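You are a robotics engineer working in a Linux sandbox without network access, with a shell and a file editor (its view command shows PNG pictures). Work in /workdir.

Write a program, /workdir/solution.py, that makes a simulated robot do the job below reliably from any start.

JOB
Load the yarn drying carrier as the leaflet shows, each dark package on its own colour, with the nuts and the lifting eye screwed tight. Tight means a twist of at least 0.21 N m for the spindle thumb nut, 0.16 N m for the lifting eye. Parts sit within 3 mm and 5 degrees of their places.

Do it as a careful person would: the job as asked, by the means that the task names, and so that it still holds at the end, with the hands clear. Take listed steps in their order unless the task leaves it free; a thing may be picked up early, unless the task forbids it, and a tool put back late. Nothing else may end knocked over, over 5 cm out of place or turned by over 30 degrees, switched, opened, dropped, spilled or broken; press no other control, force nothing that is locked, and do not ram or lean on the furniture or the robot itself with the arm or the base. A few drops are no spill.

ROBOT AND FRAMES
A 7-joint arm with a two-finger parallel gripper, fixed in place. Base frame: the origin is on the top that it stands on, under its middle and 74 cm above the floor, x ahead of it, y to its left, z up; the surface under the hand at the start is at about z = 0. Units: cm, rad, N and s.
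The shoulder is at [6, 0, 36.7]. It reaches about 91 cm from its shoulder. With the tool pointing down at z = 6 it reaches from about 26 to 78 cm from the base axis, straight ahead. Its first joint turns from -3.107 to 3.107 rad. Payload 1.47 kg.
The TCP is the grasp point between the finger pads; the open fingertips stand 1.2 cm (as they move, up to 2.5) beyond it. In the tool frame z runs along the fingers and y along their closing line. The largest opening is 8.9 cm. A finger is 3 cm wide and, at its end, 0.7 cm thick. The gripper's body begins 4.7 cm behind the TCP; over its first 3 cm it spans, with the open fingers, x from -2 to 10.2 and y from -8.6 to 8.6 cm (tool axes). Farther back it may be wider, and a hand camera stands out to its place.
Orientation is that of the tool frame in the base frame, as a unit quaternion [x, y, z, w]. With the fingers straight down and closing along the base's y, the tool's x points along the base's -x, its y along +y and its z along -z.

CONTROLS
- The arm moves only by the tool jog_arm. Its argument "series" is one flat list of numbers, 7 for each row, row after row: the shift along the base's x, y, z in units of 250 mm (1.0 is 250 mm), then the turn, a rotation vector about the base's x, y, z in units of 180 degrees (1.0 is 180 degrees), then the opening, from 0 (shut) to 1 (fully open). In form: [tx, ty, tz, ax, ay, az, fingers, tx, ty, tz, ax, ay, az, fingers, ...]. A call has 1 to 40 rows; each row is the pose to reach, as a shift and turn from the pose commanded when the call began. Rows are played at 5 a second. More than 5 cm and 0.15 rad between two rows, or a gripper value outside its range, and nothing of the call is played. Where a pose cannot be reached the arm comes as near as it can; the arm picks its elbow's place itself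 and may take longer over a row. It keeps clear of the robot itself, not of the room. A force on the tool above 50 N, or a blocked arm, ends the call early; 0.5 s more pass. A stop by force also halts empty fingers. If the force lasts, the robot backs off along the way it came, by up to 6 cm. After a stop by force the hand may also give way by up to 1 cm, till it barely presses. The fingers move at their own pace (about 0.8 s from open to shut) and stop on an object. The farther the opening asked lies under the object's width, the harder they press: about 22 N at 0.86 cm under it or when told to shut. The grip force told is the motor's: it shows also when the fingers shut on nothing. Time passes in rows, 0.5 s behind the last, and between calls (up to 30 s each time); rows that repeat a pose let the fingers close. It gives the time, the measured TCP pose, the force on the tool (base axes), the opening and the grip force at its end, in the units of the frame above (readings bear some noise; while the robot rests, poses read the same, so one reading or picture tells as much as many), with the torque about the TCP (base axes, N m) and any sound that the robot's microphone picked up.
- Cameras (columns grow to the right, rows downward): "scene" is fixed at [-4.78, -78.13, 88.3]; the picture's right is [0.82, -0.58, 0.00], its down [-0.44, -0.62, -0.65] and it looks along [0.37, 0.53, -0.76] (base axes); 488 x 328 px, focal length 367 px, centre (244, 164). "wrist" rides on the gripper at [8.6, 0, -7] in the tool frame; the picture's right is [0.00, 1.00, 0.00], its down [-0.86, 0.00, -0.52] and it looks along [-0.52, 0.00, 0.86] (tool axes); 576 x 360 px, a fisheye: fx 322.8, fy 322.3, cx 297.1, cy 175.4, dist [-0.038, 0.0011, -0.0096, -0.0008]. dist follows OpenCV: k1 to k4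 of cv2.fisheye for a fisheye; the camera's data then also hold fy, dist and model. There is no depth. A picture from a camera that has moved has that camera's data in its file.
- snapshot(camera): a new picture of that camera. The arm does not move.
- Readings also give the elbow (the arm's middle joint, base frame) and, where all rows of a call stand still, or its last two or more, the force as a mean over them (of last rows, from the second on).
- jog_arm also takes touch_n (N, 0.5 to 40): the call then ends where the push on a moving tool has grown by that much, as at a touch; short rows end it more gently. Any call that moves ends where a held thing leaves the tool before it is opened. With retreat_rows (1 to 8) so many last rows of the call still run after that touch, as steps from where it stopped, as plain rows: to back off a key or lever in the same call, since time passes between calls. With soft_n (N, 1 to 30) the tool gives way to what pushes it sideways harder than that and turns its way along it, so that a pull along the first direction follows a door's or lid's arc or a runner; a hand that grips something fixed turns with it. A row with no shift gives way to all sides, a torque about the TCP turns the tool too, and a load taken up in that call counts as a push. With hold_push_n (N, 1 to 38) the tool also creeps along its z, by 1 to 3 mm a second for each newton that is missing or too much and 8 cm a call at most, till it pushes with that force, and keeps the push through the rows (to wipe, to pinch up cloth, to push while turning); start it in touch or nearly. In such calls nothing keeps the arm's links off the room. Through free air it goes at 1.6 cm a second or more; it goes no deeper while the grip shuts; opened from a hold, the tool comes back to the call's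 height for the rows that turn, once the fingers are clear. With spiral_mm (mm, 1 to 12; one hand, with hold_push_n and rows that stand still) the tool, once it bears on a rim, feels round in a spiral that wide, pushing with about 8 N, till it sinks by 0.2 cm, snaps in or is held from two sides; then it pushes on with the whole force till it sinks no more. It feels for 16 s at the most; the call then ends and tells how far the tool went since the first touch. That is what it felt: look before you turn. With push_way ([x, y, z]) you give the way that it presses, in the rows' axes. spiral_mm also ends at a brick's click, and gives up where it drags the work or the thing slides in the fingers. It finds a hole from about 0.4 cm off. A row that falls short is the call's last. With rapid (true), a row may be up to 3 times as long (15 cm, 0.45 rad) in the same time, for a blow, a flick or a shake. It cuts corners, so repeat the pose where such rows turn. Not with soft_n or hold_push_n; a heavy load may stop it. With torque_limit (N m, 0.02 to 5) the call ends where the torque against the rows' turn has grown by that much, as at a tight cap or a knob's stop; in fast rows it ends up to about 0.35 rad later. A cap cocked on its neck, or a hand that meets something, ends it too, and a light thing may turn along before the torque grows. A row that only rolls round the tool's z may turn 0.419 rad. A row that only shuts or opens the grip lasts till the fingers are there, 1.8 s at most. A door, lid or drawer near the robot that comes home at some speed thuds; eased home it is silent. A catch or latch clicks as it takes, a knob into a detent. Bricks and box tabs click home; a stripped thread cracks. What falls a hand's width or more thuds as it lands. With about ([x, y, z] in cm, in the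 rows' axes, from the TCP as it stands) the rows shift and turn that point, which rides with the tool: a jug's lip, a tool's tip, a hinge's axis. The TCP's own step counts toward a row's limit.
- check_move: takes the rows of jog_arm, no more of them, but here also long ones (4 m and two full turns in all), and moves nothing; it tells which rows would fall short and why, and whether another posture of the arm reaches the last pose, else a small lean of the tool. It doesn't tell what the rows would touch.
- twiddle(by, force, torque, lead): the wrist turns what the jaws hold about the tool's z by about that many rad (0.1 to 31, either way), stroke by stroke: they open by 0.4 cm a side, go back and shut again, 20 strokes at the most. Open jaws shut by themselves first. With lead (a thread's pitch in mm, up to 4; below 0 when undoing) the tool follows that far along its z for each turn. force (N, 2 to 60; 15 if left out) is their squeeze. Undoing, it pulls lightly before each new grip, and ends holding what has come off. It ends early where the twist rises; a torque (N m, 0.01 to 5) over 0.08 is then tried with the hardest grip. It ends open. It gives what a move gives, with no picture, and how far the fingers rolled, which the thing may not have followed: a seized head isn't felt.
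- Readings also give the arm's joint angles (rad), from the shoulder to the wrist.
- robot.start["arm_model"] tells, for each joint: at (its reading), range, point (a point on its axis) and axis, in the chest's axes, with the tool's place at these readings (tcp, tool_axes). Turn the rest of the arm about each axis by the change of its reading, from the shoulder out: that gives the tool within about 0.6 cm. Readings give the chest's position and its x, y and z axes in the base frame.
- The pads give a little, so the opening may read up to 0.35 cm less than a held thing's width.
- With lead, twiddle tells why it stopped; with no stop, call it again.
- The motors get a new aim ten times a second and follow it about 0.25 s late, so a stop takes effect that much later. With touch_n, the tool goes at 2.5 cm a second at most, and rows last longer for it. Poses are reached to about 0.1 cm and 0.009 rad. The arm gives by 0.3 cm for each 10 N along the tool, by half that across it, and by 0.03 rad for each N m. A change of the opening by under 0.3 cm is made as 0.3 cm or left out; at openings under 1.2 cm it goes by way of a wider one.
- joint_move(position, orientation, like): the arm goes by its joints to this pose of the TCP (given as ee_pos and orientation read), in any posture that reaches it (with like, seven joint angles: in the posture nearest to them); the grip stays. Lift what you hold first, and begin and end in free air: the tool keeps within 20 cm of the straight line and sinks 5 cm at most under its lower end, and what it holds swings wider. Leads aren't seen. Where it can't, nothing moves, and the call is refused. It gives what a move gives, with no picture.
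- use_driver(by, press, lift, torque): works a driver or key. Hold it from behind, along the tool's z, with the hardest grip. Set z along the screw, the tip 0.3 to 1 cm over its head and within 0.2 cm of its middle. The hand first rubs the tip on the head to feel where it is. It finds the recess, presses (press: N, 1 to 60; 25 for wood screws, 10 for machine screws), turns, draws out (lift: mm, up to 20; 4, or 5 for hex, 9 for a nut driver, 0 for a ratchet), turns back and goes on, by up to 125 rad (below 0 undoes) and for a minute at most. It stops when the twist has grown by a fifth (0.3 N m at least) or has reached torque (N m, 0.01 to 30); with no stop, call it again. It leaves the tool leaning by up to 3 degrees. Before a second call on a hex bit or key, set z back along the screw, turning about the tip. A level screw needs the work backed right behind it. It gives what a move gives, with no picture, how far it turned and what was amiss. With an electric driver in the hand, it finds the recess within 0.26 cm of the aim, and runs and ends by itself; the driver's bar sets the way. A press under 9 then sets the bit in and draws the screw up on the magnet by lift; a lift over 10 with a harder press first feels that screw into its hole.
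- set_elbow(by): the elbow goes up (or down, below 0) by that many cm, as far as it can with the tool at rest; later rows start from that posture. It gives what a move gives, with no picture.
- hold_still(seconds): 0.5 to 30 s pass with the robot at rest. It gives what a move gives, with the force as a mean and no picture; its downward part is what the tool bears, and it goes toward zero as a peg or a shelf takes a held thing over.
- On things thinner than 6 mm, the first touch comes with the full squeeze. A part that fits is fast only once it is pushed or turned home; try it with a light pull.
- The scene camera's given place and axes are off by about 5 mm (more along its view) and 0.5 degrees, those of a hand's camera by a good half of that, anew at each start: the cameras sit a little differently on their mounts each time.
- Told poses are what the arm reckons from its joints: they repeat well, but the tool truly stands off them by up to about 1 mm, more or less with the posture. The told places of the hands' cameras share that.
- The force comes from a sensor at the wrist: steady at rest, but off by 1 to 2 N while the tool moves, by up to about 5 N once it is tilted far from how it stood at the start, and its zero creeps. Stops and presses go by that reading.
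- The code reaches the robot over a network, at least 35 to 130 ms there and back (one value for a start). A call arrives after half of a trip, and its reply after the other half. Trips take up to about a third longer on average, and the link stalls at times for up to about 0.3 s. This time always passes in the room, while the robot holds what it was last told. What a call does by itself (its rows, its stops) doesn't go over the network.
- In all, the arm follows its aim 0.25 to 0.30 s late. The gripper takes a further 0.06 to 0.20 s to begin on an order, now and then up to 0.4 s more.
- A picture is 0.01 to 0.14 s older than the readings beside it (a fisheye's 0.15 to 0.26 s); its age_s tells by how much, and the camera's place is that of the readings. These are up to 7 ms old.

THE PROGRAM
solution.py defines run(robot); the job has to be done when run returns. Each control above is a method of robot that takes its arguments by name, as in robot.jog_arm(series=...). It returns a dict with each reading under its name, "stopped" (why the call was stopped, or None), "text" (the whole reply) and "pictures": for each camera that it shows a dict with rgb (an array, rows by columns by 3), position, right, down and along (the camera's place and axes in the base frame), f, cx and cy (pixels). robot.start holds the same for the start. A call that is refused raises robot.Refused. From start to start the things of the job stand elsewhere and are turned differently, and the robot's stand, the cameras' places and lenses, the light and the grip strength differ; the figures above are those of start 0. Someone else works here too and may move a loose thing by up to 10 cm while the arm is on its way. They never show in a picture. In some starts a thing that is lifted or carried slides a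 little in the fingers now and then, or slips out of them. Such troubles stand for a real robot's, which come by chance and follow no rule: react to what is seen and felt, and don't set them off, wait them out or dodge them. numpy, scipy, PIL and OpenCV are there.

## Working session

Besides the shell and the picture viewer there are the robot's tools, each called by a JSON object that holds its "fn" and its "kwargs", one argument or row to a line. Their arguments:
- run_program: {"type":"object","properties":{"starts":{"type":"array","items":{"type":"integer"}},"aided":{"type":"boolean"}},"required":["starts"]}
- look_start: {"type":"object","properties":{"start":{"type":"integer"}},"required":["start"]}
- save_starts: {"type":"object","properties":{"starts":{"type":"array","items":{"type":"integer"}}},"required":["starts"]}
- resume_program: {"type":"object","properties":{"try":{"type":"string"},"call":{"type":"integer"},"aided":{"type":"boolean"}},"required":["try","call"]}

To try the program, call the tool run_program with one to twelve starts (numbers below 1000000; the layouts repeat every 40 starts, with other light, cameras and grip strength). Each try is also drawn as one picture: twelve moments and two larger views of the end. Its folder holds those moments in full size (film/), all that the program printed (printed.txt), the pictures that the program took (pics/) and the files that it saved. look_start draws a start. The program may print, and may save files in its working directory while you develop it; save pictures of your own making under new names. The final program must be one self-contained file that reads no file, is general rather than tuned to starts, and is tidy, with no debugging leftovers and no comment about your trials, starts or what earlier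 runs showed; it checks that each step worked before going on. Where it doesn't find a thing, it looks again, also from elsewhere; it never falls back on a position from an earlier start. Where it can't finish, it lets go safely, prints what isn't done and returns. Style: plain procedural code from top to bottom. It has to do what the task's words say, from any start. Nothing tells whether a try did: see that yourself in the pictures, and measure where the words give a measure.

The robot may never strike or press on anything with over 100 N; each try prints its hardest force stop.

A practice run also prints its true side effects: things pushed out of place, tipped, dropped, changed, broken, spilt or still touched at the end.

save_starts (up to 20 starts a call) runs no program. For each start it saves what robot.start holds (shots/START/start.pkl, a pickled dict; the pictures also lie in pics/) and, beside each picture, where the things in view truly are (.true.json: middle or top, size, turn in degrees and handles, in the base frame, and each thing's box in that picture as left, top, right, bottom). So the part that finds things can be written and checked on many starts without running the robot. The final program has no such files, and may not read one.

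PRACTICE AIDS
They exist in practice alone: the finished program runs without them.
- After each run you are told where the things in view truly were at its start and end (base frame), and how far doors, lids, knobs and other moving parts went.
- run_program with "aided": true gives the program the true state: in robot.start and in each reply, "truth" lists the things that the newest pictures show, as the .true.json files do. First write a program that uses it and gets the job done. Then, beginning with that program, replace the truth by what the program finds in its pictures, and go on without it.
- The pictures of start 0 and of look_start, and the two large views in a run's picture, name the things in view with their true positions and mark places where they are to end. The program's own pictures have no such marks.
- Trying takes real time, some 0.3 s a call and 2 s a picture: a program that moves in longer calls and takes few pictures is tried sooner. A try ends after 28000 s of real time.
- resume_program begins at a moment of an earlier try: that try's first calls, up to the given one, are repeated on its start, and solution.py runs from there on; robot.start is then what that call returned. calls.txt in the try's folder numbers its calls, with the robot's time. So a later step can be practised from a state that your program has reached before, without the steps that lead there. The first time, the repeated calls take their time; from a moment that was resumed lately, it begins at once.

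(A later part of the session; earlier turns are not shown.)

```bash
cd /workdir; ls; ls runs | tail -20; wc -l dev/k*.py; cat build.sh; cat dev/dbg.py; cat dev/e9.py
```

```text
__pycache__
build.sh
dev
pics
runs
shots
solution.py
start0
030_start7
030_start9
031_start47
031_start49
031_start59
031_start63
031_start64
031_start65
031_start67
031_start69
031_start70
031_start71
031_start73
031_start76
032_start47
032_start49
032_start63
032_start67
032_start69
032_start70
    9 dev/k0.py
  236 dev/k1.py
  289 dev/k2.py
  131 dev/k2b.py
  106 dev/k3.py
  255 dev/k4.py
  402 dev/k5.py
  199 dev/k6.py
   19 dev/kin.py
 1646 total
#!/bin/sh
cd /workdir/dev; cat k0.py k1.py k2.py k2b.py k3.py k4.py k5.py k6.py "$@" > ../solution.py; python3 -m py_compile ../solution.py && wc -l ../solution.py


import pickle,time,sys
np.set_printoptions(precision=2,suppress=True,linewidth=250)
LOG=[]; _F=open('trace.txt','w'); _D=[0]; _T=[0.0]
def _s(x,n=150):
    if isinstance(x,dict): return '{%s %s}'%(x.get('name',''),_s(x.get('place','')))
    if isinstance(x,tuple): return '('+', '.join(_s(y) for y in x)+')'
    if isinstance(x,np.ndarray) and x.shape==(3,3): return 'z'+str(x[:,2])
    if isinstance(x,(float,np.floating)): return '%.2f'%x
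    if isinstance(x,list) and x and isinstance(x[0],dict): return '[%d]'%len(x)
    return str(x)[:n].replace('\n','')
def P(*a): print(' '*_D[0],*a,file=_F,flush=True)
def _trace(name):
    f=globals()[name]
    def g(*a,**k):
        args=' '.join(_s(x,30) for x in a if isinstance(x,(int,str,float,dict)))
        big=name in _BIG
        if big: P('>',name,args,'t=%.0f'%_T[0]); _D[0]+=1
        try: r=f(*a,**k)
        finally:
            if big: _D[0]-=1
        P('<',name,'' if big else args,'=',_s(r)); return r
    globals()[name]=g
_BIG=[n for n in 'do_step survey take slip_on screw_on tighten run_down hover seated put_down inspect_eye free_hand come_over on_after_all seen_from_above'.split() if n in globals()]
for n in _BIG+[n for n in 'recheck measure_held measure_eye aim find_carrier reach_down shut_on eye_in shows_on feel_in thread_takes'.split() if n in globals()]: _trace(n)
_snap=snap
def snap(robot):
    p=_snap(robot); p['i']=len(LOG)
    LOG.append(dict(pic=p,p=NOW['place'],R=NOW['turn'],w=NOW['width'],held={k:v for k,v in HELD.items() if k!='pics'},stacks=[list(s) for s in STACKS],carrier=dict(CARRIER),cam=dict(CAMERA),parts=[dict(x,pics=[q['i'] for q in x['pics']]) for x in PARTS],spots=list(SPOTS),t=_T[0],truth=_TR[0]))
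    P('snap',len(LOG)-1,NOW['place']); return p
_fit=fit; _LASTFIT=[None]
def fit(*a,**k):
    r=_fit(*a,**k); _LASTFIT[0]=r
    import sys
    who=sys._getframe(1).f_code.co_name
    if who in ('recheck','shows_on','fit_carrier_','measure_eye'): P('  fit',who,_s(r))
    return r
_mh=measure_held
def measure_held(pic):
    b=(HELD['place'].copy(),HELD['turn'][:,2].copy()); r=_mh(pic); P('  held',b[0],b[1],'->',HELD['place'],HELD['turn'][:,2]); return r
_me=measure_eye
def measure_eye(pics):
    b=(HELD['place'].copy(),HELD['turn'][:,2].copy()); r=_me(pics); P('  held',b[0],b[1],'->',HELD['place'],HELD['turn'][:,2]); return r
_sv=survey
def survey(robot):
    r=_sv(robot); P('  found',CARRIER.get('place'),'missing',missing(),'spots',[s[:2].round() for s in SPOTS],[(p['name'],p['place'].round(1)) for p in PARTS]); return r
_lt=list_tumbled
def list_tumbled(kind,name):
    n=len(PARTS); _lt(kind,name); P('tumbled',name,[(middle(p),p['turn'][:,2],round(p['likeness'],2)) for p in PARTS[n:]])
_gg=go_to_gate
def go_to_gate(robot,ways,posts):
    w=_gg(robot,ways,posts)
    P('way',len(ways),'None' if w is None else 'rank %d cost %.1f z%s x%s q%s'%([i for i,x in enumerate(ways) if x is w][0],w['cost'],w['turn'][:,2],w['turn'][:,0],w['q'])); return w
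_TR=[None]
class _R:
    def __init__(s,r): s.r=r; s.start=r.start; s.Refused=r.Refused; s.n=0
    def __getattr__(s,name):
        def call(**k):
            try: r=getattr(s.r,name)(**k)
            except s.r.Refused as e: P('REFUSED',name,NOW['q'],np.array(k.get('like',0)),str(e)[:60]); raise
            s.n+=1
            _T[0]=r.get('t',_T[0])
            if r.get('truth'): _TR[0]=r['truth']
            o={a:b for a,b in k.items() if a not in('series','position','orientation','like','seconds','camera')}
            if name=='check_move':
                if 'fall short' in r['text'] and sys._getframe(1).f_code.co_name!="free_roll": P('#%d'%s.n,name,r['text'][:200])
            elif name not in('snapshot','hold_still') and (o or r.get('stopped') or r.get('heard') or _VERB[0]):
                ex={a:b for a,b in r.items() if a in('heard','fingers rolled','strokes','the tool went since the first touch')}
                P('#%d'%s.n,name,','.join('%s=%s'%(a[:6],b) for a,b in o.items() if a!='push_way'),'p',np.array(r['ee_pos']),'w',r['width'],'F',r['wrist_force'],'T',r['wrist_torque'],'q7 %.1f'%r['joint angles'][6],'STOP '+str(r['stopped'])[11:(110 if 'spiral_mm' in k else 60)] if r.get('stopped') else '',_s(str(ex),120) if ex else '', r['text'][r['text'].find('the twist'):][:70] if name=='twiddle' else '')
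            return r
        return call
_VERB=[False]
_run=run
def run(robot):
    try: _run(_R(robot))
    finally:
        pickle.dump(LOG,open('log.pkl','wb')); print('stacks',[len(s) for s in STACKS],'t %.0f cpu %.0f'%(_T[0],time.process_time()))
_fr=free_roll
def free_roll(robot,way):
    r=_fr(robot,way)
    if r<1.5 and (way<0 or NOW['width']<3.6): P('  free_roll',way,'%.2f'%r,'model %.2f'%roll_room(NOW['q'][None],way,0.08,-9)[0],NOW['q'],NOW['width'])
    return r


_survey2=survey
def survey(robot):
    r=_survey2(robot)
    PARTS.sort(key=standing)
    if r and len(STEPS)==16:
        index=int(np.argmin([length((spindle(i)-SHOULDER)[:2]) for i in range(3)]))
        if 'white' in missing() or any(p['name']=='white' and p['place'][1]>60.5 and p['place'][0]>41 for p in PARTS): index=1
        STEPS[:]=[s for s in STEPS if s[0] in (index,3)]
        P('nearest',index,length((spindle(index)-SHOULDER)[:2]))
    return r
```

```bash
cd /workdir; cat dev/k0.py dev/k1.py dev/k2.py
```

```text
"""Load the yarn drying carrier. Lengths are in cm and angles in rad, in the base frame."""
import re

import cv2
import numpy as np
from scipy.optimize import least_squares
from scipy.spatial.transform import Rotation

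UP = np.array([0.0, 0.0, 1.0])

# ---------------------------------------------------------------- the arm's shape

SHOULDER = np.array([6.0, 0.0, 36.7])
LIMITS = np.array([[-3.054, 3.054], [-2.025, 2.059], [-3.054, 3.054], [-0.052, 3.159],
                   [-3.054, 3.054], [-1.658, 3.107], [-3.054, 3.054]])
# Balls that fill the links: link, x, y, z, radius.
ARM_BALLS = np.array([
    [0, 0, 0, 0, 6.5], [0, 0, 4, 0, 6.0],
    [1, 0, 8, 0, 5.2], [1, 0, 7.5, 6, 5.2], [1, 0, 4, 11, 5.2], [1, 0, 0, 16, 4.6],
    [2, 0, 0, -7, 4.5], [2, 4, -1.5, -1, 4.8],
    [3, 0, -6.5, 0, 4.5], [3, -4, -6, 4, 4.3], [3, -7.75, -3, 9, 4.2], [3, -7.75, 0, 15, 4.0],
    [4, 0, 0, -14, 3.9], [4, 0, -1.5, -9.5, 3.8], [4, 0, -3, -5, 3.6], [4, 0, -3, 0, 3.8],
    [5, 0, 2, 0, 4.0], [5, -4, 1.5, 0, 4.0], [5, -7.6, 0, 0, 4.2], [5, -7.6, 0, 4.5, 4.0]])
# Balls that fill the gripper's body and the camera, in the tool frame: x, y, z, radius.
HAND_BALLS = np.array([
    [0, 0, -16.5, 4.0], [0, 1.8, -13, 3.7], [0, -1.8, -13, 3.7], [0, 2.2, -10, 3.3], [0, -2.2, -10, 3.3],
    [0, 0, -7.3, 2.7], [0, 2.8, -7.3, 2.7], [0, -2.8, -7.3, 2.7], [-4.4, 0, -10, 2.3],
    [4.2, 0, -12, 1.3], [6.6, 0, -10.2, 1.2], [9.3, 0, -8.1, 1.9]])
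STAND_LOW, STAND_HIGH = np.array([-13.5, -13.5, 6.5]), np.array([13.5, 22.0, 9.7])
# Upright posts: x, y, radius, top.
ROBOT_POSTS = np.array([[0, 0, 11.3, 7], [6, 0, 6.2, 34], [6, 0, 7.6, 12], [-10.5, 15.5, 5.5, 150]])
# A map of the table in cells of 0.5 cm: how far it is to ground that was not seen to be bare, where tall things may stand.
TICKS, TALL = np.arange(-90, 100, 0.5), 30.0
ROOM = np.full((len(TICKS), len(TICKS)), 99.0)


def rz(a):
    c, s, o = np.cos(a), np.sin(a), np.zeros(np.shape(a))
    return np.stack([c, -s, o, s, c, o, o, o, o + 1], -1).reshape(o.shape + (3, 3))


def ry(a):
    c, s, o = np.cos(a), np.sin(a), np.zeros(np.shape(a))
    return np.stack([c, o, s, o, o + 1, o, -s, o, c], -1).reshape(o.shape + (3, 3))


def wrap(a):
    return (a + np.pi) % (2 * np.pi) - np.pi


def length(v):
    return np.linalg.norm(v, axis=-1)


def unit(v):
    return v / (length(v)[..., None] + 1e-12)


def heading(vector):
    return np.arctan2(vector[..., 1], vector[..., 0])


def placed(balls, place, turn):
    return np.column_stack([place + balls[:, :3] @ turn.T, balls[:, 3]])


def pointing_down(yaw, tilt=0.0):
    """Tool axes with the camera toward yaw; a tilt above 0 raises the camera's side."""
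    return rz(yaw + np.pi) @ ry(np.pi + tilt)


def finger_reach(width):
    """How far the fingertips stand beyond the TCP at an opening."""
    return np.sqrt(5.5 ** 2 - (width / 2 - 0.95) ** 2) - 3.04


def frames(q):
    """The axes and origins of the seven links, the TCP and the tool's axes at joint angles q."""
    axes = [rz(q[..., 0])]
    for i in range(1, 7):
        axes.append(axes[-1] @ (ry if i % 2 else rz)(q[..., i]))
    upper = SHOULDER + axes[1] @ [0, 0, 29.3]
    elbow = upper + axes[2] @ [5.25, 0, 0]
    wrist = elbow + axes[3] @ [-7.75, 0, 34.25]
    flange = wrist + axes[5] @ [-7.6, 0, 9.7]
    shoulder = np.broadcast_to(SHOULDER, wrist.shape)
    origins = [shoulder, shoulder, upper, elbow, wrist, wrist, flange]
    return np.stack(axes, -3), np.stack(origins, -2), flange + axes[6] @ [0, 0, 15.0], axes[6] * [-1, -1, 1]


def postures(places, turns, step=0.2):
    """Joint angles for each of the tool poses, over the last joint's range, and the pose that each belongs to."""
    last = np.arange(-2.9, 2.91, step)
    index, q7 = np.repeat(np.arange(len(places)), len(last)), np.tile(last, len(places))
    link6 = (turns[index] * [-1, -1, 1]) @ rz(-q7)
    wrist = places[index] - 15.0 * turns[index, :, 2] - link6 @ [-7.6, 0, 9.7] - SHOULDER
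    a, b = np.hypot(5.25, 29.3), np.hypot(7.75, 34.25)
    bend = (length(wrist) ** 2 - a * a - b * b) / (2 * a * b)
    q4 = np.arccos(np.clip(bend, -1, 1)) + np.arctan2(5.25, 29.3) + np.arctan2(7.75, 34.25)
    in4 = [-7.75, 0, 34.25] + np.einsum("nji,j->ni", ry(q4), [5.25, 0, 29.3])
    in6 = np.einsum("nji,nj->ni", link6, wrist)
    lean = in4[:, 2] / np.hypot(in6[:, 0], in6[:, 2])
    found = []
    for side in (1, -1):
        q6 = side * np.arccos(np.clip(lean, -1, 1)) - np.arctan2(in6[:, 0], in6[:, 2])
        in5 = np.einsum("nij,nj->ni", ry(q6), in6)
        q5 = np.arctan2(in4[:, 1], in4[:, 0]) - np.arctan2(in5[:, 1], in5[:, 0])
        link3 = link6 @ ry(-q6) @ rz(-q5) @ ry(-q4)
        for sign in (1, -1):
            q1 = np.arctan2(sign * link3[:, 1, 2], sign * link3[:, 0, 2])
            q2 = sign * np.arccos(np.clip(link3[:, 2, 2], -1, 1))
            q3 = np.arctan2(sign * link3[:, 2, 1], -sign * link3[:, 2, 0])
            found.append(np.stack([q1, q2, q3, q4, wrap(q5), wrap(q6), q7], 1))
    q = np.concatenate(found)
    good = np.tile((abs(bend) < 0.985) & (abs(lean) < 1), 4) & (joint_room(q) > 0.05)
    return q[good], np.tile(index, 4)[good]


def joint_room(q):
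    return np.minimum(q - LIMITS[:, 0], LIMITS[:, 1] - q).min(-1)


def follow(q, places, turns):
    """The postures that jogging leads to from q over a short way: the joints move as little as they can."""
    for _ in range(3):
        axes, origins, tcp, tool = frames(q)
        hinges = np.stack([axes[:, i, :, 2 - i % 2] for i in range(7)], 1)
        jac = np.concatenate([np.cross(hinges, tcp[:, None] - origins) / 100, hinges], 2)
        miss = np.concatenate([(places - tcp) / 100, np.cross(tool, turns, axis=1).sum(2) / 2], 1)
        gram = jac.transpose(0, 2, 1) @ jac + 1e-5 * np.eye(6)
        q = q + (jac @ np.linalg.solve(gram, miss[..., None]))[..., 0]
    return q


def finger_balls(width):
    tip, half = finger_reach(width), width / 2
    side = [[x, half + 0.3, tip - 0.55, 0.55] for x in (-1.05, 0, 1.05)]
    side += [[x, half + 0.6, tip - z, 0.95] for x in (-0.75, 0.75) for z in (2.0, 3.5)]
    side += [[0, half + 2.4, tip - 5.0, 1.3], [0, half + 3.7, tip - 6.9, 1.4]]
    return np.concatenate([side, np.array(side) * [1, -1, 1, 1]])


def gap_to(side, over):
    """The distance from an upright thing of a point that far beside it and over it; below 0 inside."""
    return np.hypot(np.maximum(side, 0), np.maximum(over, 0)) + np.minimum(np.maximum(side, over), 0)


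def post_gaps(centres, radii, posts):
    """The least gap between balls and upright posts, for each posture."""
    side = np.hypot(centres[..., 0, None] - posts[:, 0], centres[..., 1, None] - posts[:, 1]) - posts[:, 2]
    return (gap_to(side, centres[..., 2, None] - posts[:, 3]).min(2) - radii).min(1)


def ball_gaps(centres, radii, one, other):
    return (length(centres[:, one, None] - centres[:, None, other]) - radii[one, None] - radii[other]).min((1, 2))


def clearances(q, width, posts, load=()):
    """For each posture the gaps that the robot keeps to itself, to the table and the posts on it, and to unknown ground."""
    axes, origins, tcp, tool = frames(q)
    link = ARM_BALLS[:, 0].astype(int)
    hand = np.concatenate([HAND_BALLS, finger_balls(width), np.reshape(load, (-1, 4))])
    centres = np.concatenate([origins[:, link] + np.einsum("nkij,kj->nki", axes[:, link], ARM_BALLS[:, 1:4]),
                              tcp[:, None] + hand[:, :3] @ tool.transpose(0, 2, 1)], 1)
    radii = np.concatenate([ARM_BALLS[:, 4], hand[:, 3]])
    link = np.concatenate([link, np.full(len(HAND_BALLS), 6), np.full(len(hand) - len(HAND_BALLS), 7)])
    moving = link >= 2
    beside = length(np.maximum(np.maximum(STAND_LOW - centres, centres - STAND_HIGH), 0)) - radii
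    own = np.min([beside.min(1), post_gaps(centres[:, moving], radii[moving], ROBOT_POSTS),
                  post_gaps(centres[:, link == 1], radii[link == 1], ROBOT_POSTS[-1:]),
                  ball_gaps(centres, radii, link >= 4, link <= 1),
                  ball_gaps(centres, radii, link >= 6, (link == 2) | (link == 3))], 0)
    floor = (centres[..., 2] - radii)[:, link < 7].min(1) - 1.3
    cells = np.searchsorted(TICKS[:-1], centres[..., :2])
    unknown = (gap_to(ROOM[cells[..., 1], cells[..., 0]], centres[..., 2] - TALL) - radii).min(1)
    return own, np.minimum(floor, post_gaps(centres[:, moving], radii[moving], posts)), unknown


def strain(q, width, posts, load=()):
    """A cost for each posture: 0 with room on all sides, over 100 where it is not to be used."""
    own, room, unknown = clearances(q, width, posts, load)
    joints = joint_room(q)
    cost = np.maximum(2.5 - own, 0) + 1.5 * np.maximum(2.0 - room, 0) + np.clip(2.0 - unknown, 0, 15) + 6 * np.maximum(0.3 - joints, 0)
    return cost + 100 * ((own < 0.4) | (room < 0.15) | (joints < 0.06))


def sweep(q, places, turns, width, posts, load=()):
    """Jog each posture through rows of poses; gives the last postures and the worst cost on the way."""
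    worst = np.zeros(len(q))
    for place, turn in zip(places, turns):
        moved = follow(q, place, turn)
        jerk = abs(moved - q).max(1)
        worst = np.maximum(worst, strain(moved, width, posts, load) + 100 * (jerk > 0.6) + 5 * np.maximum(jerk - 0.3, 0))
        q = moved
    return q, worst


def roll_room(q, way, margin, gap):
    """How far the hand can roll on the spot from each posture, with margins to the joints' ends and to the robot itself.

    way is 1 for clockwise from above and -1 for the other way round."""
    _, _, places, turns = frames(q)
    room, free = 0.0, True
    for angle in np.arange(1, 15) * 0.3:
        q = follow(q, places, rz(-way * angle) @ turns)
        free = free & (joint_room(q) > margin) & (clearances(q, 4.4, ROBOT_POSTS)[0] > gap)
        room = room + 0.3 * free
    return room


def gate(places, height):
    """Where the way to a place leaves the travelling height: above it, but within easy reach."""
    out = places[..., :2] - SHOULDER[:2]
    spot = SHOULDER[:2] + unit(out) * np.clip(length(out), 25, 58)[..., None]
    return np.concatenate([spot, np.full(spot.shape[:-1] + (1,), float(height))], -1)


def approaches(now, places, turns, costs, width, posts, load=(), rise=8.0, back=0.0, inmost=0.0, height=34.0):
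    """Ways to one of the tool poses from a gate, the best first. Each passes a pose over it, from where the hand looks.

    That pose lies higher by rise, back from the camera's side by back, and no nearer to the shoulder than inmost."""
    q, index = postures(places, turns)
    q, index = q[costs[index] < 100], index[costs[index] < 100]
    if not len(q):
        return []
    habit = costs[index] + 0.25 * abs(q - now).max(1) + 0.25 * abs(q[:, 2]) + 0.25 * abs(q[:, 4]) + 2 * (abs(q[:, 4]) > 1.3)
    likely = np.argsort(habit)[:6000]
    q, index, habit = q[likely], index[likely], habit[likely]
    final = strain(q, width, posts)
    order = np.argsort(habit + final)
    order = order[final[order] < 100]
    order = np.concatenate([order[:60], order[60::max(1, len(order) // 120)]])
    if not len(order):
        return []
    q, index, habit, final = q[order], index[order], habit[order], final[order]
    out = (places[index] - SHOULDER) * [1, 1, 0]
    over = places[index] + rise * UP - back * unit(turns[index, :, 0] * [1, 1, 0]) + unit(out) * np.maximum(inmost - length(out), 0)[:, None]
    top = gate(over, max(height, over[:, 2].max()))
    corners = [places[index], places[index] + 3 * UP, over, top]
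    way = [a + s * (b - a) for a, b in zip(corners, corners[1:]) for s in np.linspace(0, 1, int(length(b - a).max() / 3.2) + 2)[1:]]
    high, worst = sweep(q, way, [turns[index]] * len(way), width, posts, load)
    flipped = (high[:, 5] < 0.15) | (abs(high[:, 4]) > 1.6)
    cost = habit + (final + worst) / 2 + 4 * flipped
    return [dict(place=places[index[i]], turn=turns[index[i]], over=over[i], gate=top[i], q=q[i], high=high[i],
                 cost=cost[i], index=index[i]) for i in np.argsort(cost) if worst[i] < 100]

# ---------------------------------------------------------------- seeing

CAMERA = {"mount": np.zeros(6), "white": np.full(3, 180.0)}  # both are measured on the first pictures
# Colours: least and greatest hue in degrees, saturation, and brightness against the table's.
COLOURS = {"red": (345, 371, 0.45, 1, 0.2, 9), "pink": (305, 348, 0.17, 0.55, 0.3, 9), "orange": (12, 36, 0.45, 1, 0.3, 9),
           "yellow": (38, 64, 0.45, 1, 0.3, 9), "brass": (20, 60, 0.25, 1, 0.25, 9), "green": (105, 162, 0.35, 1, 0.15, 9),
           "blue": (216, 250, 0.52, 1, 0.15, 9), "white": (0, 360, 0, 0.16, 0.4, 9), "steel": (0, 360, 0, 0.27, 0.3, 9),
           "dark": (0, 360, 0, 0.4, 0, 0.68), "tray": (190, 222, 0.17, 0.5, 0.4, 9),
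           "green ring": (105, 162, 0.13, 1, 0.15, 9), "blue ring": (216, 255, 0.13, 1, 0.15, 9),
           "red ring": (340, 375, 0.13, 1, 0.2, 9), "table": (0, 360, 0, 0.12, 0.8, 1.3)}


def camera(pic, mount=None):
    mount = CAMERA["mount"] if mount is None else mount
    axes = np.array([pic["right"], pic["down"], pic["along"]])
    return pic["position"] + mount[:3] @ axes, cv2.Rodrigues(mount[3:])[0] @ axes


def bent(pic, angle):
    return 1 + sum(k * angle ** (2 * i + 2) for i, k in enumerate(pic["dist"]))


def project(pic, points, mount=None):
    eye, axes = camera(pic, mount)
    v = (points - eye) @ axes.T
    off = np.hypot(v[..., 0], v[..., 1]) + 1e-9
    angle = np.minimum(np.arctan2(off, v[..., 2]), 1.35)
    return v[..., :2] * (angle * bent(pic, angle) / off)[..., None] * [pic["f"], pic["fy"]] + [pic["cx"], pic["cy"]]


def rays(pic, pixels):
    flat = (pixels - np.array([pic["cx"], pic["cy"]])) / [pic["f"], pic["fy"]]
    angle = length(flat)
    for _ in range(8):
        angle = length(flat) / bent(pic, angle)
    return np.concatenate([unit(flat) * np.sin(angle)[..., None], np.cos(angle)[..., None]], -1) @ camera(pic)[1]


def sample(pic, pixels):
    """Colours at a table of pixels, with the table top as white."""
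    u, v = np.moveaxis(pixels.astype(np.float32), -1, 0)
    colours = cv2.remap(pic["rgb"].astype(np.float32), u, v, cv2.INTER_LINEAR, borderMode=cv2.BORDER_REPLICATE)
    return colours / CAMERA["white"].astype(np.float32)


def table_colour(pics):
    pixels = np.concatenate([pic["rgb"][::4, ::4].reshape(-1, 3) for pic in pics]).astype(float)
    bright = pixels.mean(1) > np.percentile(pixels.mean(1), 55)
    return np.median(pixels[bright & (np.ptp(pixels, axis=1) < 0.25 * pixels.max(1))], 0)


def coloured(colours, name):
    hue, sat, bright = np.moveaxis(cv2.cvtColor(colours, cv2.COLOR_RGB2HSV), -1, 0)
    h0, h1, s0, s1, b0, b1 = COLOURS[name]
    return ((hue - h0) % 360 <= h1 - h0) & (sat >= s0) & (sat <= s1) & (bright >= b0) & (bright <= b1)


def in_sight(pic, points):
    """Which points lie in the picture and not behind the fingers or the balls listed as hiding things."""
    pixels, eye = project(pic, points), camera(pic)[0]
    inside = ((pixels > 3) & (pixels < np.array(pic["rgb"].shape[1::-1]) - 4)).all(-1)
    balls = pic["hiders"]
    way, far = unit(points - eye), length(points - eye)
    along = way @ (balls[:, :3] - eye).T
    behind = (length(balls[:, :3] - eye) ** 2 - along ** 2 < balls[:, 3] ** 2) & (along < far[..., None])
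    return inside & ~behind.any(-1)


def masked(pic, balls):
    return dict(pic, hiders=np.concatenate([pic["hiders"], np.reshape(balls, (-1, 4))]))


def around(centre, radius, count=32):
    angle = np.arange(count) * 2 * np.pi / count
    return centre + radius * np.stack([np.cos(angle), np.sin(angle), 0 * angle], -1)


def share(pic, points, name):
    """The share of the visible points that have a colour."""
    seen = in_sight(pic, points)
    return (coloured(sample(pic, project(pic, points)[None]), name)[0] & seen).sum() / max(seen.sum(), len(seen) / 2)


def busy(pic, points):
    """How much of an edge lies at each of a table of points, from 0 to 1."""
    smooth = cv2.GaussianBlur(np.sqrt(pic["rgb"] / CAMERA["white"] + 0.05).astype(np.float32), (0, 0), 0.9)
    slope = length(np.concatenate([cv2.Sobel(smooth, -1, *d) for d in ((1, 0), (0, 1))], 2))
    u, v = np.moveaxis(project(pic, points).astype(np.float32), -1, 0)
    return np.clip(cv2.remap(slope, u, v, cv2.INTER_LINEAR) / 0.15 - 0.5, 0, 1)


def plan_view(pic, centre, half, step):
    """The picture as a map of the level plane through centre, and the place of each of its pixels."""
    ticks = np.arange(-half, half, step)
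    grid = centre + np.stack([*np.meshgrid(ticks, ticks), np.zeros((len(ticks),) * 2)], -1)
    return sample(pic, project(pic, grid)), grid


def circles(pic, z, radii):
    """Places on the level z round which edges of all these radii run, the clearest first."""
    eye, axes = camera(pic)
    depth = eye[2] - z
    step = np.clip(depth / 330, 0.06, 0.13)
    view, grid = plan_view(pic, eye + axes[2] * depth / -axes[2, 2], min(1.3 * depth, 50), step)
    view = cv2.GaussianBlur(view, (0, 0), 0.8)
    gx, gy = cv2.Sobel(view, -1, 1, 0) / 8, cv2.Sobel(view, -1, 0, 1) / 8
    power = (gx * gx + gy * gy).sum(2) + 0.0004
    field = (gx * gx - gy * gy).sum(2) / power, 2 * (gx * gy).sum(2) / power
    ticks = np.arange(-int(max(radii) / step) - 3, int(max(radii) / step) + 4)
    x, y = np.meshgrid(ticks, ticks)
    bands = [np.exp(-(np.hypot(x, y) - r / step) ** 2 / 2) for r in radii]
    band, angle = sum(b / b.sum() for b in bands) / len(radii), 2 * np.arctan2(y, x)
    score = sum(cv2.filter2D(f, -1, (band * wave(angle)).astype(np.float32)) for f, wave in zip(field, (np.cos, np.sin)))
    peak = (score > 0.36) & (score >= cv2.dilate(score, np.ones((15, 15))))
    return [(grid[peak][i], score[peak][i]) for i in np.argsort(-score[peak])[:40]]


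def rim(radius, z, side=0, tube=0.0, count=40):
    """Edge rows for a circle: point, tangent, outward direction, rounding, and the side that shows it (0: both)."""
    out = around(np.zeros(3), 1.0, count)
    return np.column_stack([radius * out + z * UP, np.cross(UP, out), out, np.full(count, tube), np.full(count, side)])


def flanks(radius, low, high, count):
    """Edge rows for the two outlines of a cylinder."""
    return np.array([[0, 0, z, *UP, 0, 0, 0, s * radius, 0] for z in np.linspace(low, high, count) for s in (1, -1)])


def edge_points(pic, model, place, turn):
    """Where a part's edges lie as seen in a picture, their tangents, and which of them face the camera."""
    points, tangent, out = (model[:, i:i + 3] @ turn.swapaxes(-1, -2) for i in (0, 3, 6))
    way = place + points - camera(pic)[0]
    across = unit(np.cross(tangent, way))
    across *= np.where((across * out).sum(-1) < 0, -1, 1)[..., None]
    return place + points + across * model[:, 9:10], tangent, model[:, 10] * (way * out).sum(-1) <= 0


def edge_share(pic, model, places, turns, gap=1.0):
    """For each of many poses of a part, how much of its outline lies on edges in the picture."""
    points, tangent, facing = edge_points(pic, model, places[..., None, :], turns)
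    pixels, seen = project(pic, points), facing & in_sight(pic, points)
    normal = gap * unit(project(pic, points + 0.05 * tangent) - pixels)[..., ::-1] * [-1, 1]
    step = length(np.sqrt(sample(pic, pixels + normal) + 0.05) - np.sqrt(sample(pic, pixels - normal) + 0.05))
    return (step / (step + 0.06) * seen).sum(1) / np.maximum(seen.sum(1), len(model) / 3)


def match_edges(pic, model, place, turn, window):
    """Search across each predicted edge; gives the rows seen, the edges' pixels, normals and strengths."""
    points, tangent, facing = edge_points(pic, model, place, turn)
    rows = np.flatnonzero(facing & in_sight(pic, points))
    if len(rows) < 4:
        return rows[:0], np.zeros((0, 2)), np.zeros((0, 2)), np.zeros(0)
    pixels = project(pic, points[rows])
    along = unit(project(pic, points[rows] + 0.05 * tangent[rows]) - pixels)
    normal = along[:, ::-1] * [-1, 1]
    steps = np.arange(-2 * window - 2, 2 * window + 2.01, 0.5)
    line = pixels[:, None] + steps[:, None] * normal[:, None]
    colours = np.sqrt(sum(sample(pic, line + s * along[:, None]) for s in (-1, 0, 1)) / 3 + 0.05)
    slope = length(cv2.GaussianBlur(colours[:, 2:] - colours[:, :-2], (5, 1), 1.0))
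    ridge = (slope[:, 1:-1] >= slope[:, :-2]) & (slope[:, 1:-1] >= slope[:, 2:])
    best = np.argmax(ridge * slope[:, 1:-1] * np.exp(-(steps[2:-2] / window) ** 2 / 2), 1) + 1
    before, top, after = (slope[np.arange(len(rows)), best + k] for k in (-1, 0, 1))
    shift = steps[best + 1] + np.clip(0.25 * (after - before) / (2 * top - before - after + 1e-9), -0.5, 0.5)
    return rows, pixels + shift[:, None] * normal, normal, np.clip(top / 0.05, 0, 1)


def fit(pics, model, place, turn, give, windows=(3, 2, 1.2)):
    """Lay a part's edges on the pictures. give: how far it may be off along the base's axes and about its own.

    Gives the place, the axes, and the share of the edges in sight that were found where they belong."""
    give = np.maximum(give, 1e-4)

    def pose(x):
        return place + x[:3] * give[:3], turn @ cv2.Rodrigues(x[3:] * give[3:])[0]

    def misses(x):
        return np.concatenate([((project(pic, edge_points(pic, model[rows], *pose(x))[0]) - pixels) * normal).sum(1)
                               for pic, (rows, pixels, normal, _) in zip(pics, matches)])

    x = np.zeros(6)
    for window in windows:
        matches = [match_edges(pic, model, *pose(x), window) for pic in pics]
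        strength = np.concatenate([m[3] for m in matches])
        if len(strength) < 12:
            return place, turn, 0.0
        for _ in range(4):
            miss = misses(x)
            jac = np.stack([(misses(x + d) - miss) / 1e-3 for d in 1e-3 * np.eye(6)], 1)
            weight = strength / (1 + (2 * miss / window) ** 2) ** 2
            x = x - np.linalg.solve(jac.T * weight @ jac + np.eye(6), jac.T * weight @ miss + x)
    return *pose(x), (strength * np.exp(-misses(x) ** 2 / 2)).mean()


def shifted(model, by):
    return model + np.concatenate([by, np.zeros(8)])


# The lifting eye, about the middle of its ring: z runs up the rod, y through the ring.
RING_Z = 17.85  # over the rod's foot
RING = np.array([[np.sin(a), 0, np.cos(a)] for a in np.linspace(-2.5, 2.5, 22)])
RING_EDGES = np.concatenate([np.column_stack([1.61 * RING, np.cross([0, 1, 0], RING), RING, np.full(22, tube), np.zeros(22)])
                             for tube in (0.48, -0.48)] + [rim(0.78, -2.85, 1, count=16)])
ROD_EDGES = np.concatenate([flanks(0.56, -13, -4, 4), flanks(0.86, -17.2, -15, 3), rim(0.9, -14.35, 1, count=24),
                            rim(0.6, -14.25, 1, count=16), rim(0.87, -RING_Z, 1, count=24)])
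# Each kind of part, about its foot: its size, its middle, the edges that it shows, and the radii of those on its top.
SHAPES = {
    "package": dict(height=5.8, radius=2.85, middle=2.9, tops=[1.6], edges=np.concatenate([
        rim(1.65, 5.85, -1), rim(1.6, 5.48, 1), rim(0.83, 5.7, count=24), rim(2.3, 5.08, -1, 0.5), rim(2.28, 0.85, 1, 0.5),
        flanks(2.85, 1.5, 4.5, 8)])),
    "spacer": dict(height=1.2, radius=2.43, middle=0.6, tops=[2.4, 0.9], edges=np.concatenate([
        rim(2.33, 1.25, -1), rim(0.87, 1.1, count=30), rim(2.41, 0.22, 1)])),
    "plate": dict(height=1.2, radius=2.62, middle=0.6, tops=[2.55, 1.35, 0.8], edges=np.concatenate([
        rim(2.25, 0.74, -1, 0.3), rim(1.4, 1.3, count=30), rim(0.88, 1.27, count=30), rim(2.3, 0.26, 1, 0.3)])),
    "nut": dict(height=1.7, radius=1.55, middle=0.85, tops=[0.65], edges=np.concatenate([rim(0.59, 1.85), rim(0.42, 1.8, count=24)])),
    "seat": dict(height=0.0, radius=3.4, middle=0.0, tops=[3.4, 2.0], edges=np.concatenate([rim(3.4, 0), rim(2.0, 0, count=30)])),
    "eye": dict(height=RING_Z + 2.1, radius=2.1, middle=RING_Z, tops=[], edges=shifted(RING_EDGES, RING_Z * UP))}
DISC_Z, SEAT_Z = 2.7, 3.0  # the carrier's top with the rings on it, and the bosses that bear the packages
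DARK, PALE = ("green", "blue", "red"), ("yellow", "white", "pink")  # by spindle, counter-clockwise from above


def recognise(pic, kind, top):
    """The name of the part whose top is centred there, if the colours round it suit the kind."""
    if kind == "package":
        shares = {name: share(pic, around(top - 0.4 * UP, 2.25), name) for name in DARK + PALE}
        name = max(shares, key=shares.get)
        return name if shares[name] > 0.55 and share(pic, around(top, 1.3), "dark") > 0.6 else None
    if kind == "seat":
        shares = {name: share(pic, around(top, 2.7), name + " ring") for name in DARK}
        name = max(shares, key=shares.get)
        return name if shares[name] > 0.55 and share(pic, around(top, 3.9), name + " ring") < 0.4 else None
    bands = {"spacer": [(1.3, "orange"), (2.0, "orange")], "plate": [(1.1, "steel"), (2.0, "steel")],
             "nut": [(0.5, "brass"), (1.05, "dark")]}[kind]
    return kind if min(share(pic, around(top, radius), name) for radius, name in bands) > 0.5 else None


def sightings(pic, kind, floor):
    """The upright parts of one kind that stand at about that height in a picture."""
    shape, found = SHAPES[kind], []
    for top, score in circles(pic, floor + shape["height"], shape["tops"]):
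        name = recognise(pic, kind, top)
        sight_line = np.linspace(top, pic["position"], 60)
        if name and not ((sight_line > STAND_LOW) & (sight_line < STAND_HIGH)).all(1).any():
            place, _, quality = fit([pic], shape["edges"], top - shape["height"] * UP, np.eye(3), [1, 1, 0.3, 0, 0, 0])
            if quality > 0.6:
                found.append(dict(kind=kind, name=name, place=place, merit=score * (quality - 0.5), pic=pic,
                                  pixel=project(pic, place + shape["height"] * UP)))
    return found


def grouped(found):
    """The sightings of each part put together, the best seen part first."""
    groups = []
    for one in sorted(found, key=lambda s: -s["merit"]):
        same = [g for g in groups if (g[0]["kind"], g[0]["name"]) == (one["kind"], one["name"])
                and length(g[0]["place"] - one["place"]) < 2.4]
        if same:
            same[0].append(one)
        else:
            groups.append([one])
    return sorted(groups, key=lambda g: -sum(s["merit"] for s in g))


def calibrate(groups):
    """Find how the camera sits on its mount, so that the sightings of each part agree."""
    groups = [g for g in groups if len(g) > 1 and sum(s["merit"] for s in g) > 0.3]
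    tops = np.array([g[0]["place"] + SHAPES[g[0]["kind"]]["height"] * UP for g in groups]).reshape(-1, 3)
    seat = np.array([g[0]["kind"] == "seat" for g in groups], bool)
    levels = np.array([SHAPES[g[0]["kind"]]["height"] for g in groups]) + np.where(seat, DISC_Z, 0.4)
    spread = np.array([0.3] * 3 + [0.006] * 3)

    def misses(x):
        points = x[6:].reshape(-1, 3)
        off = [project(s["pic"], p, x[:6] * spread) - s["pixel"] for g, p in zip(groups, points) for s in g]
        return np.concatenate([np.ravel(off) / 0.5, x[:6] / 2, (points[:, 2] - levels) / np.where(seat, 0.05, 0.4)])

    first = np.concatenate([CAMERA["mount"] / spread, tops.ravel()])
    CAMERA["mount"] = least_squares(misses, first, loss="soft_l1", max_nfev=25).x[:6] * spread


def locate(group):
    """The place of a part that its sightings agree on."""
    height = SHAPES[group[0]["kind"]]["height"]
    lhs, rhs = np.diag([0, 0, 0.03]), 0.03 * (group[0]["place"][2] + height) * UP
    for one in group:
        eye, ray = camera(one["pic"])[0], rays(one["pic"], one["pixel"])
        across = (np.eye(3) - np.outer(ray, ray)) * one["merit"] * (60 / length(one["place"] - eye)) ** 2
        lhs, rhs = lhs + across, rhs + across @ eye
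    return np.linalg.solve(lhs, rhs) - height * UP
```

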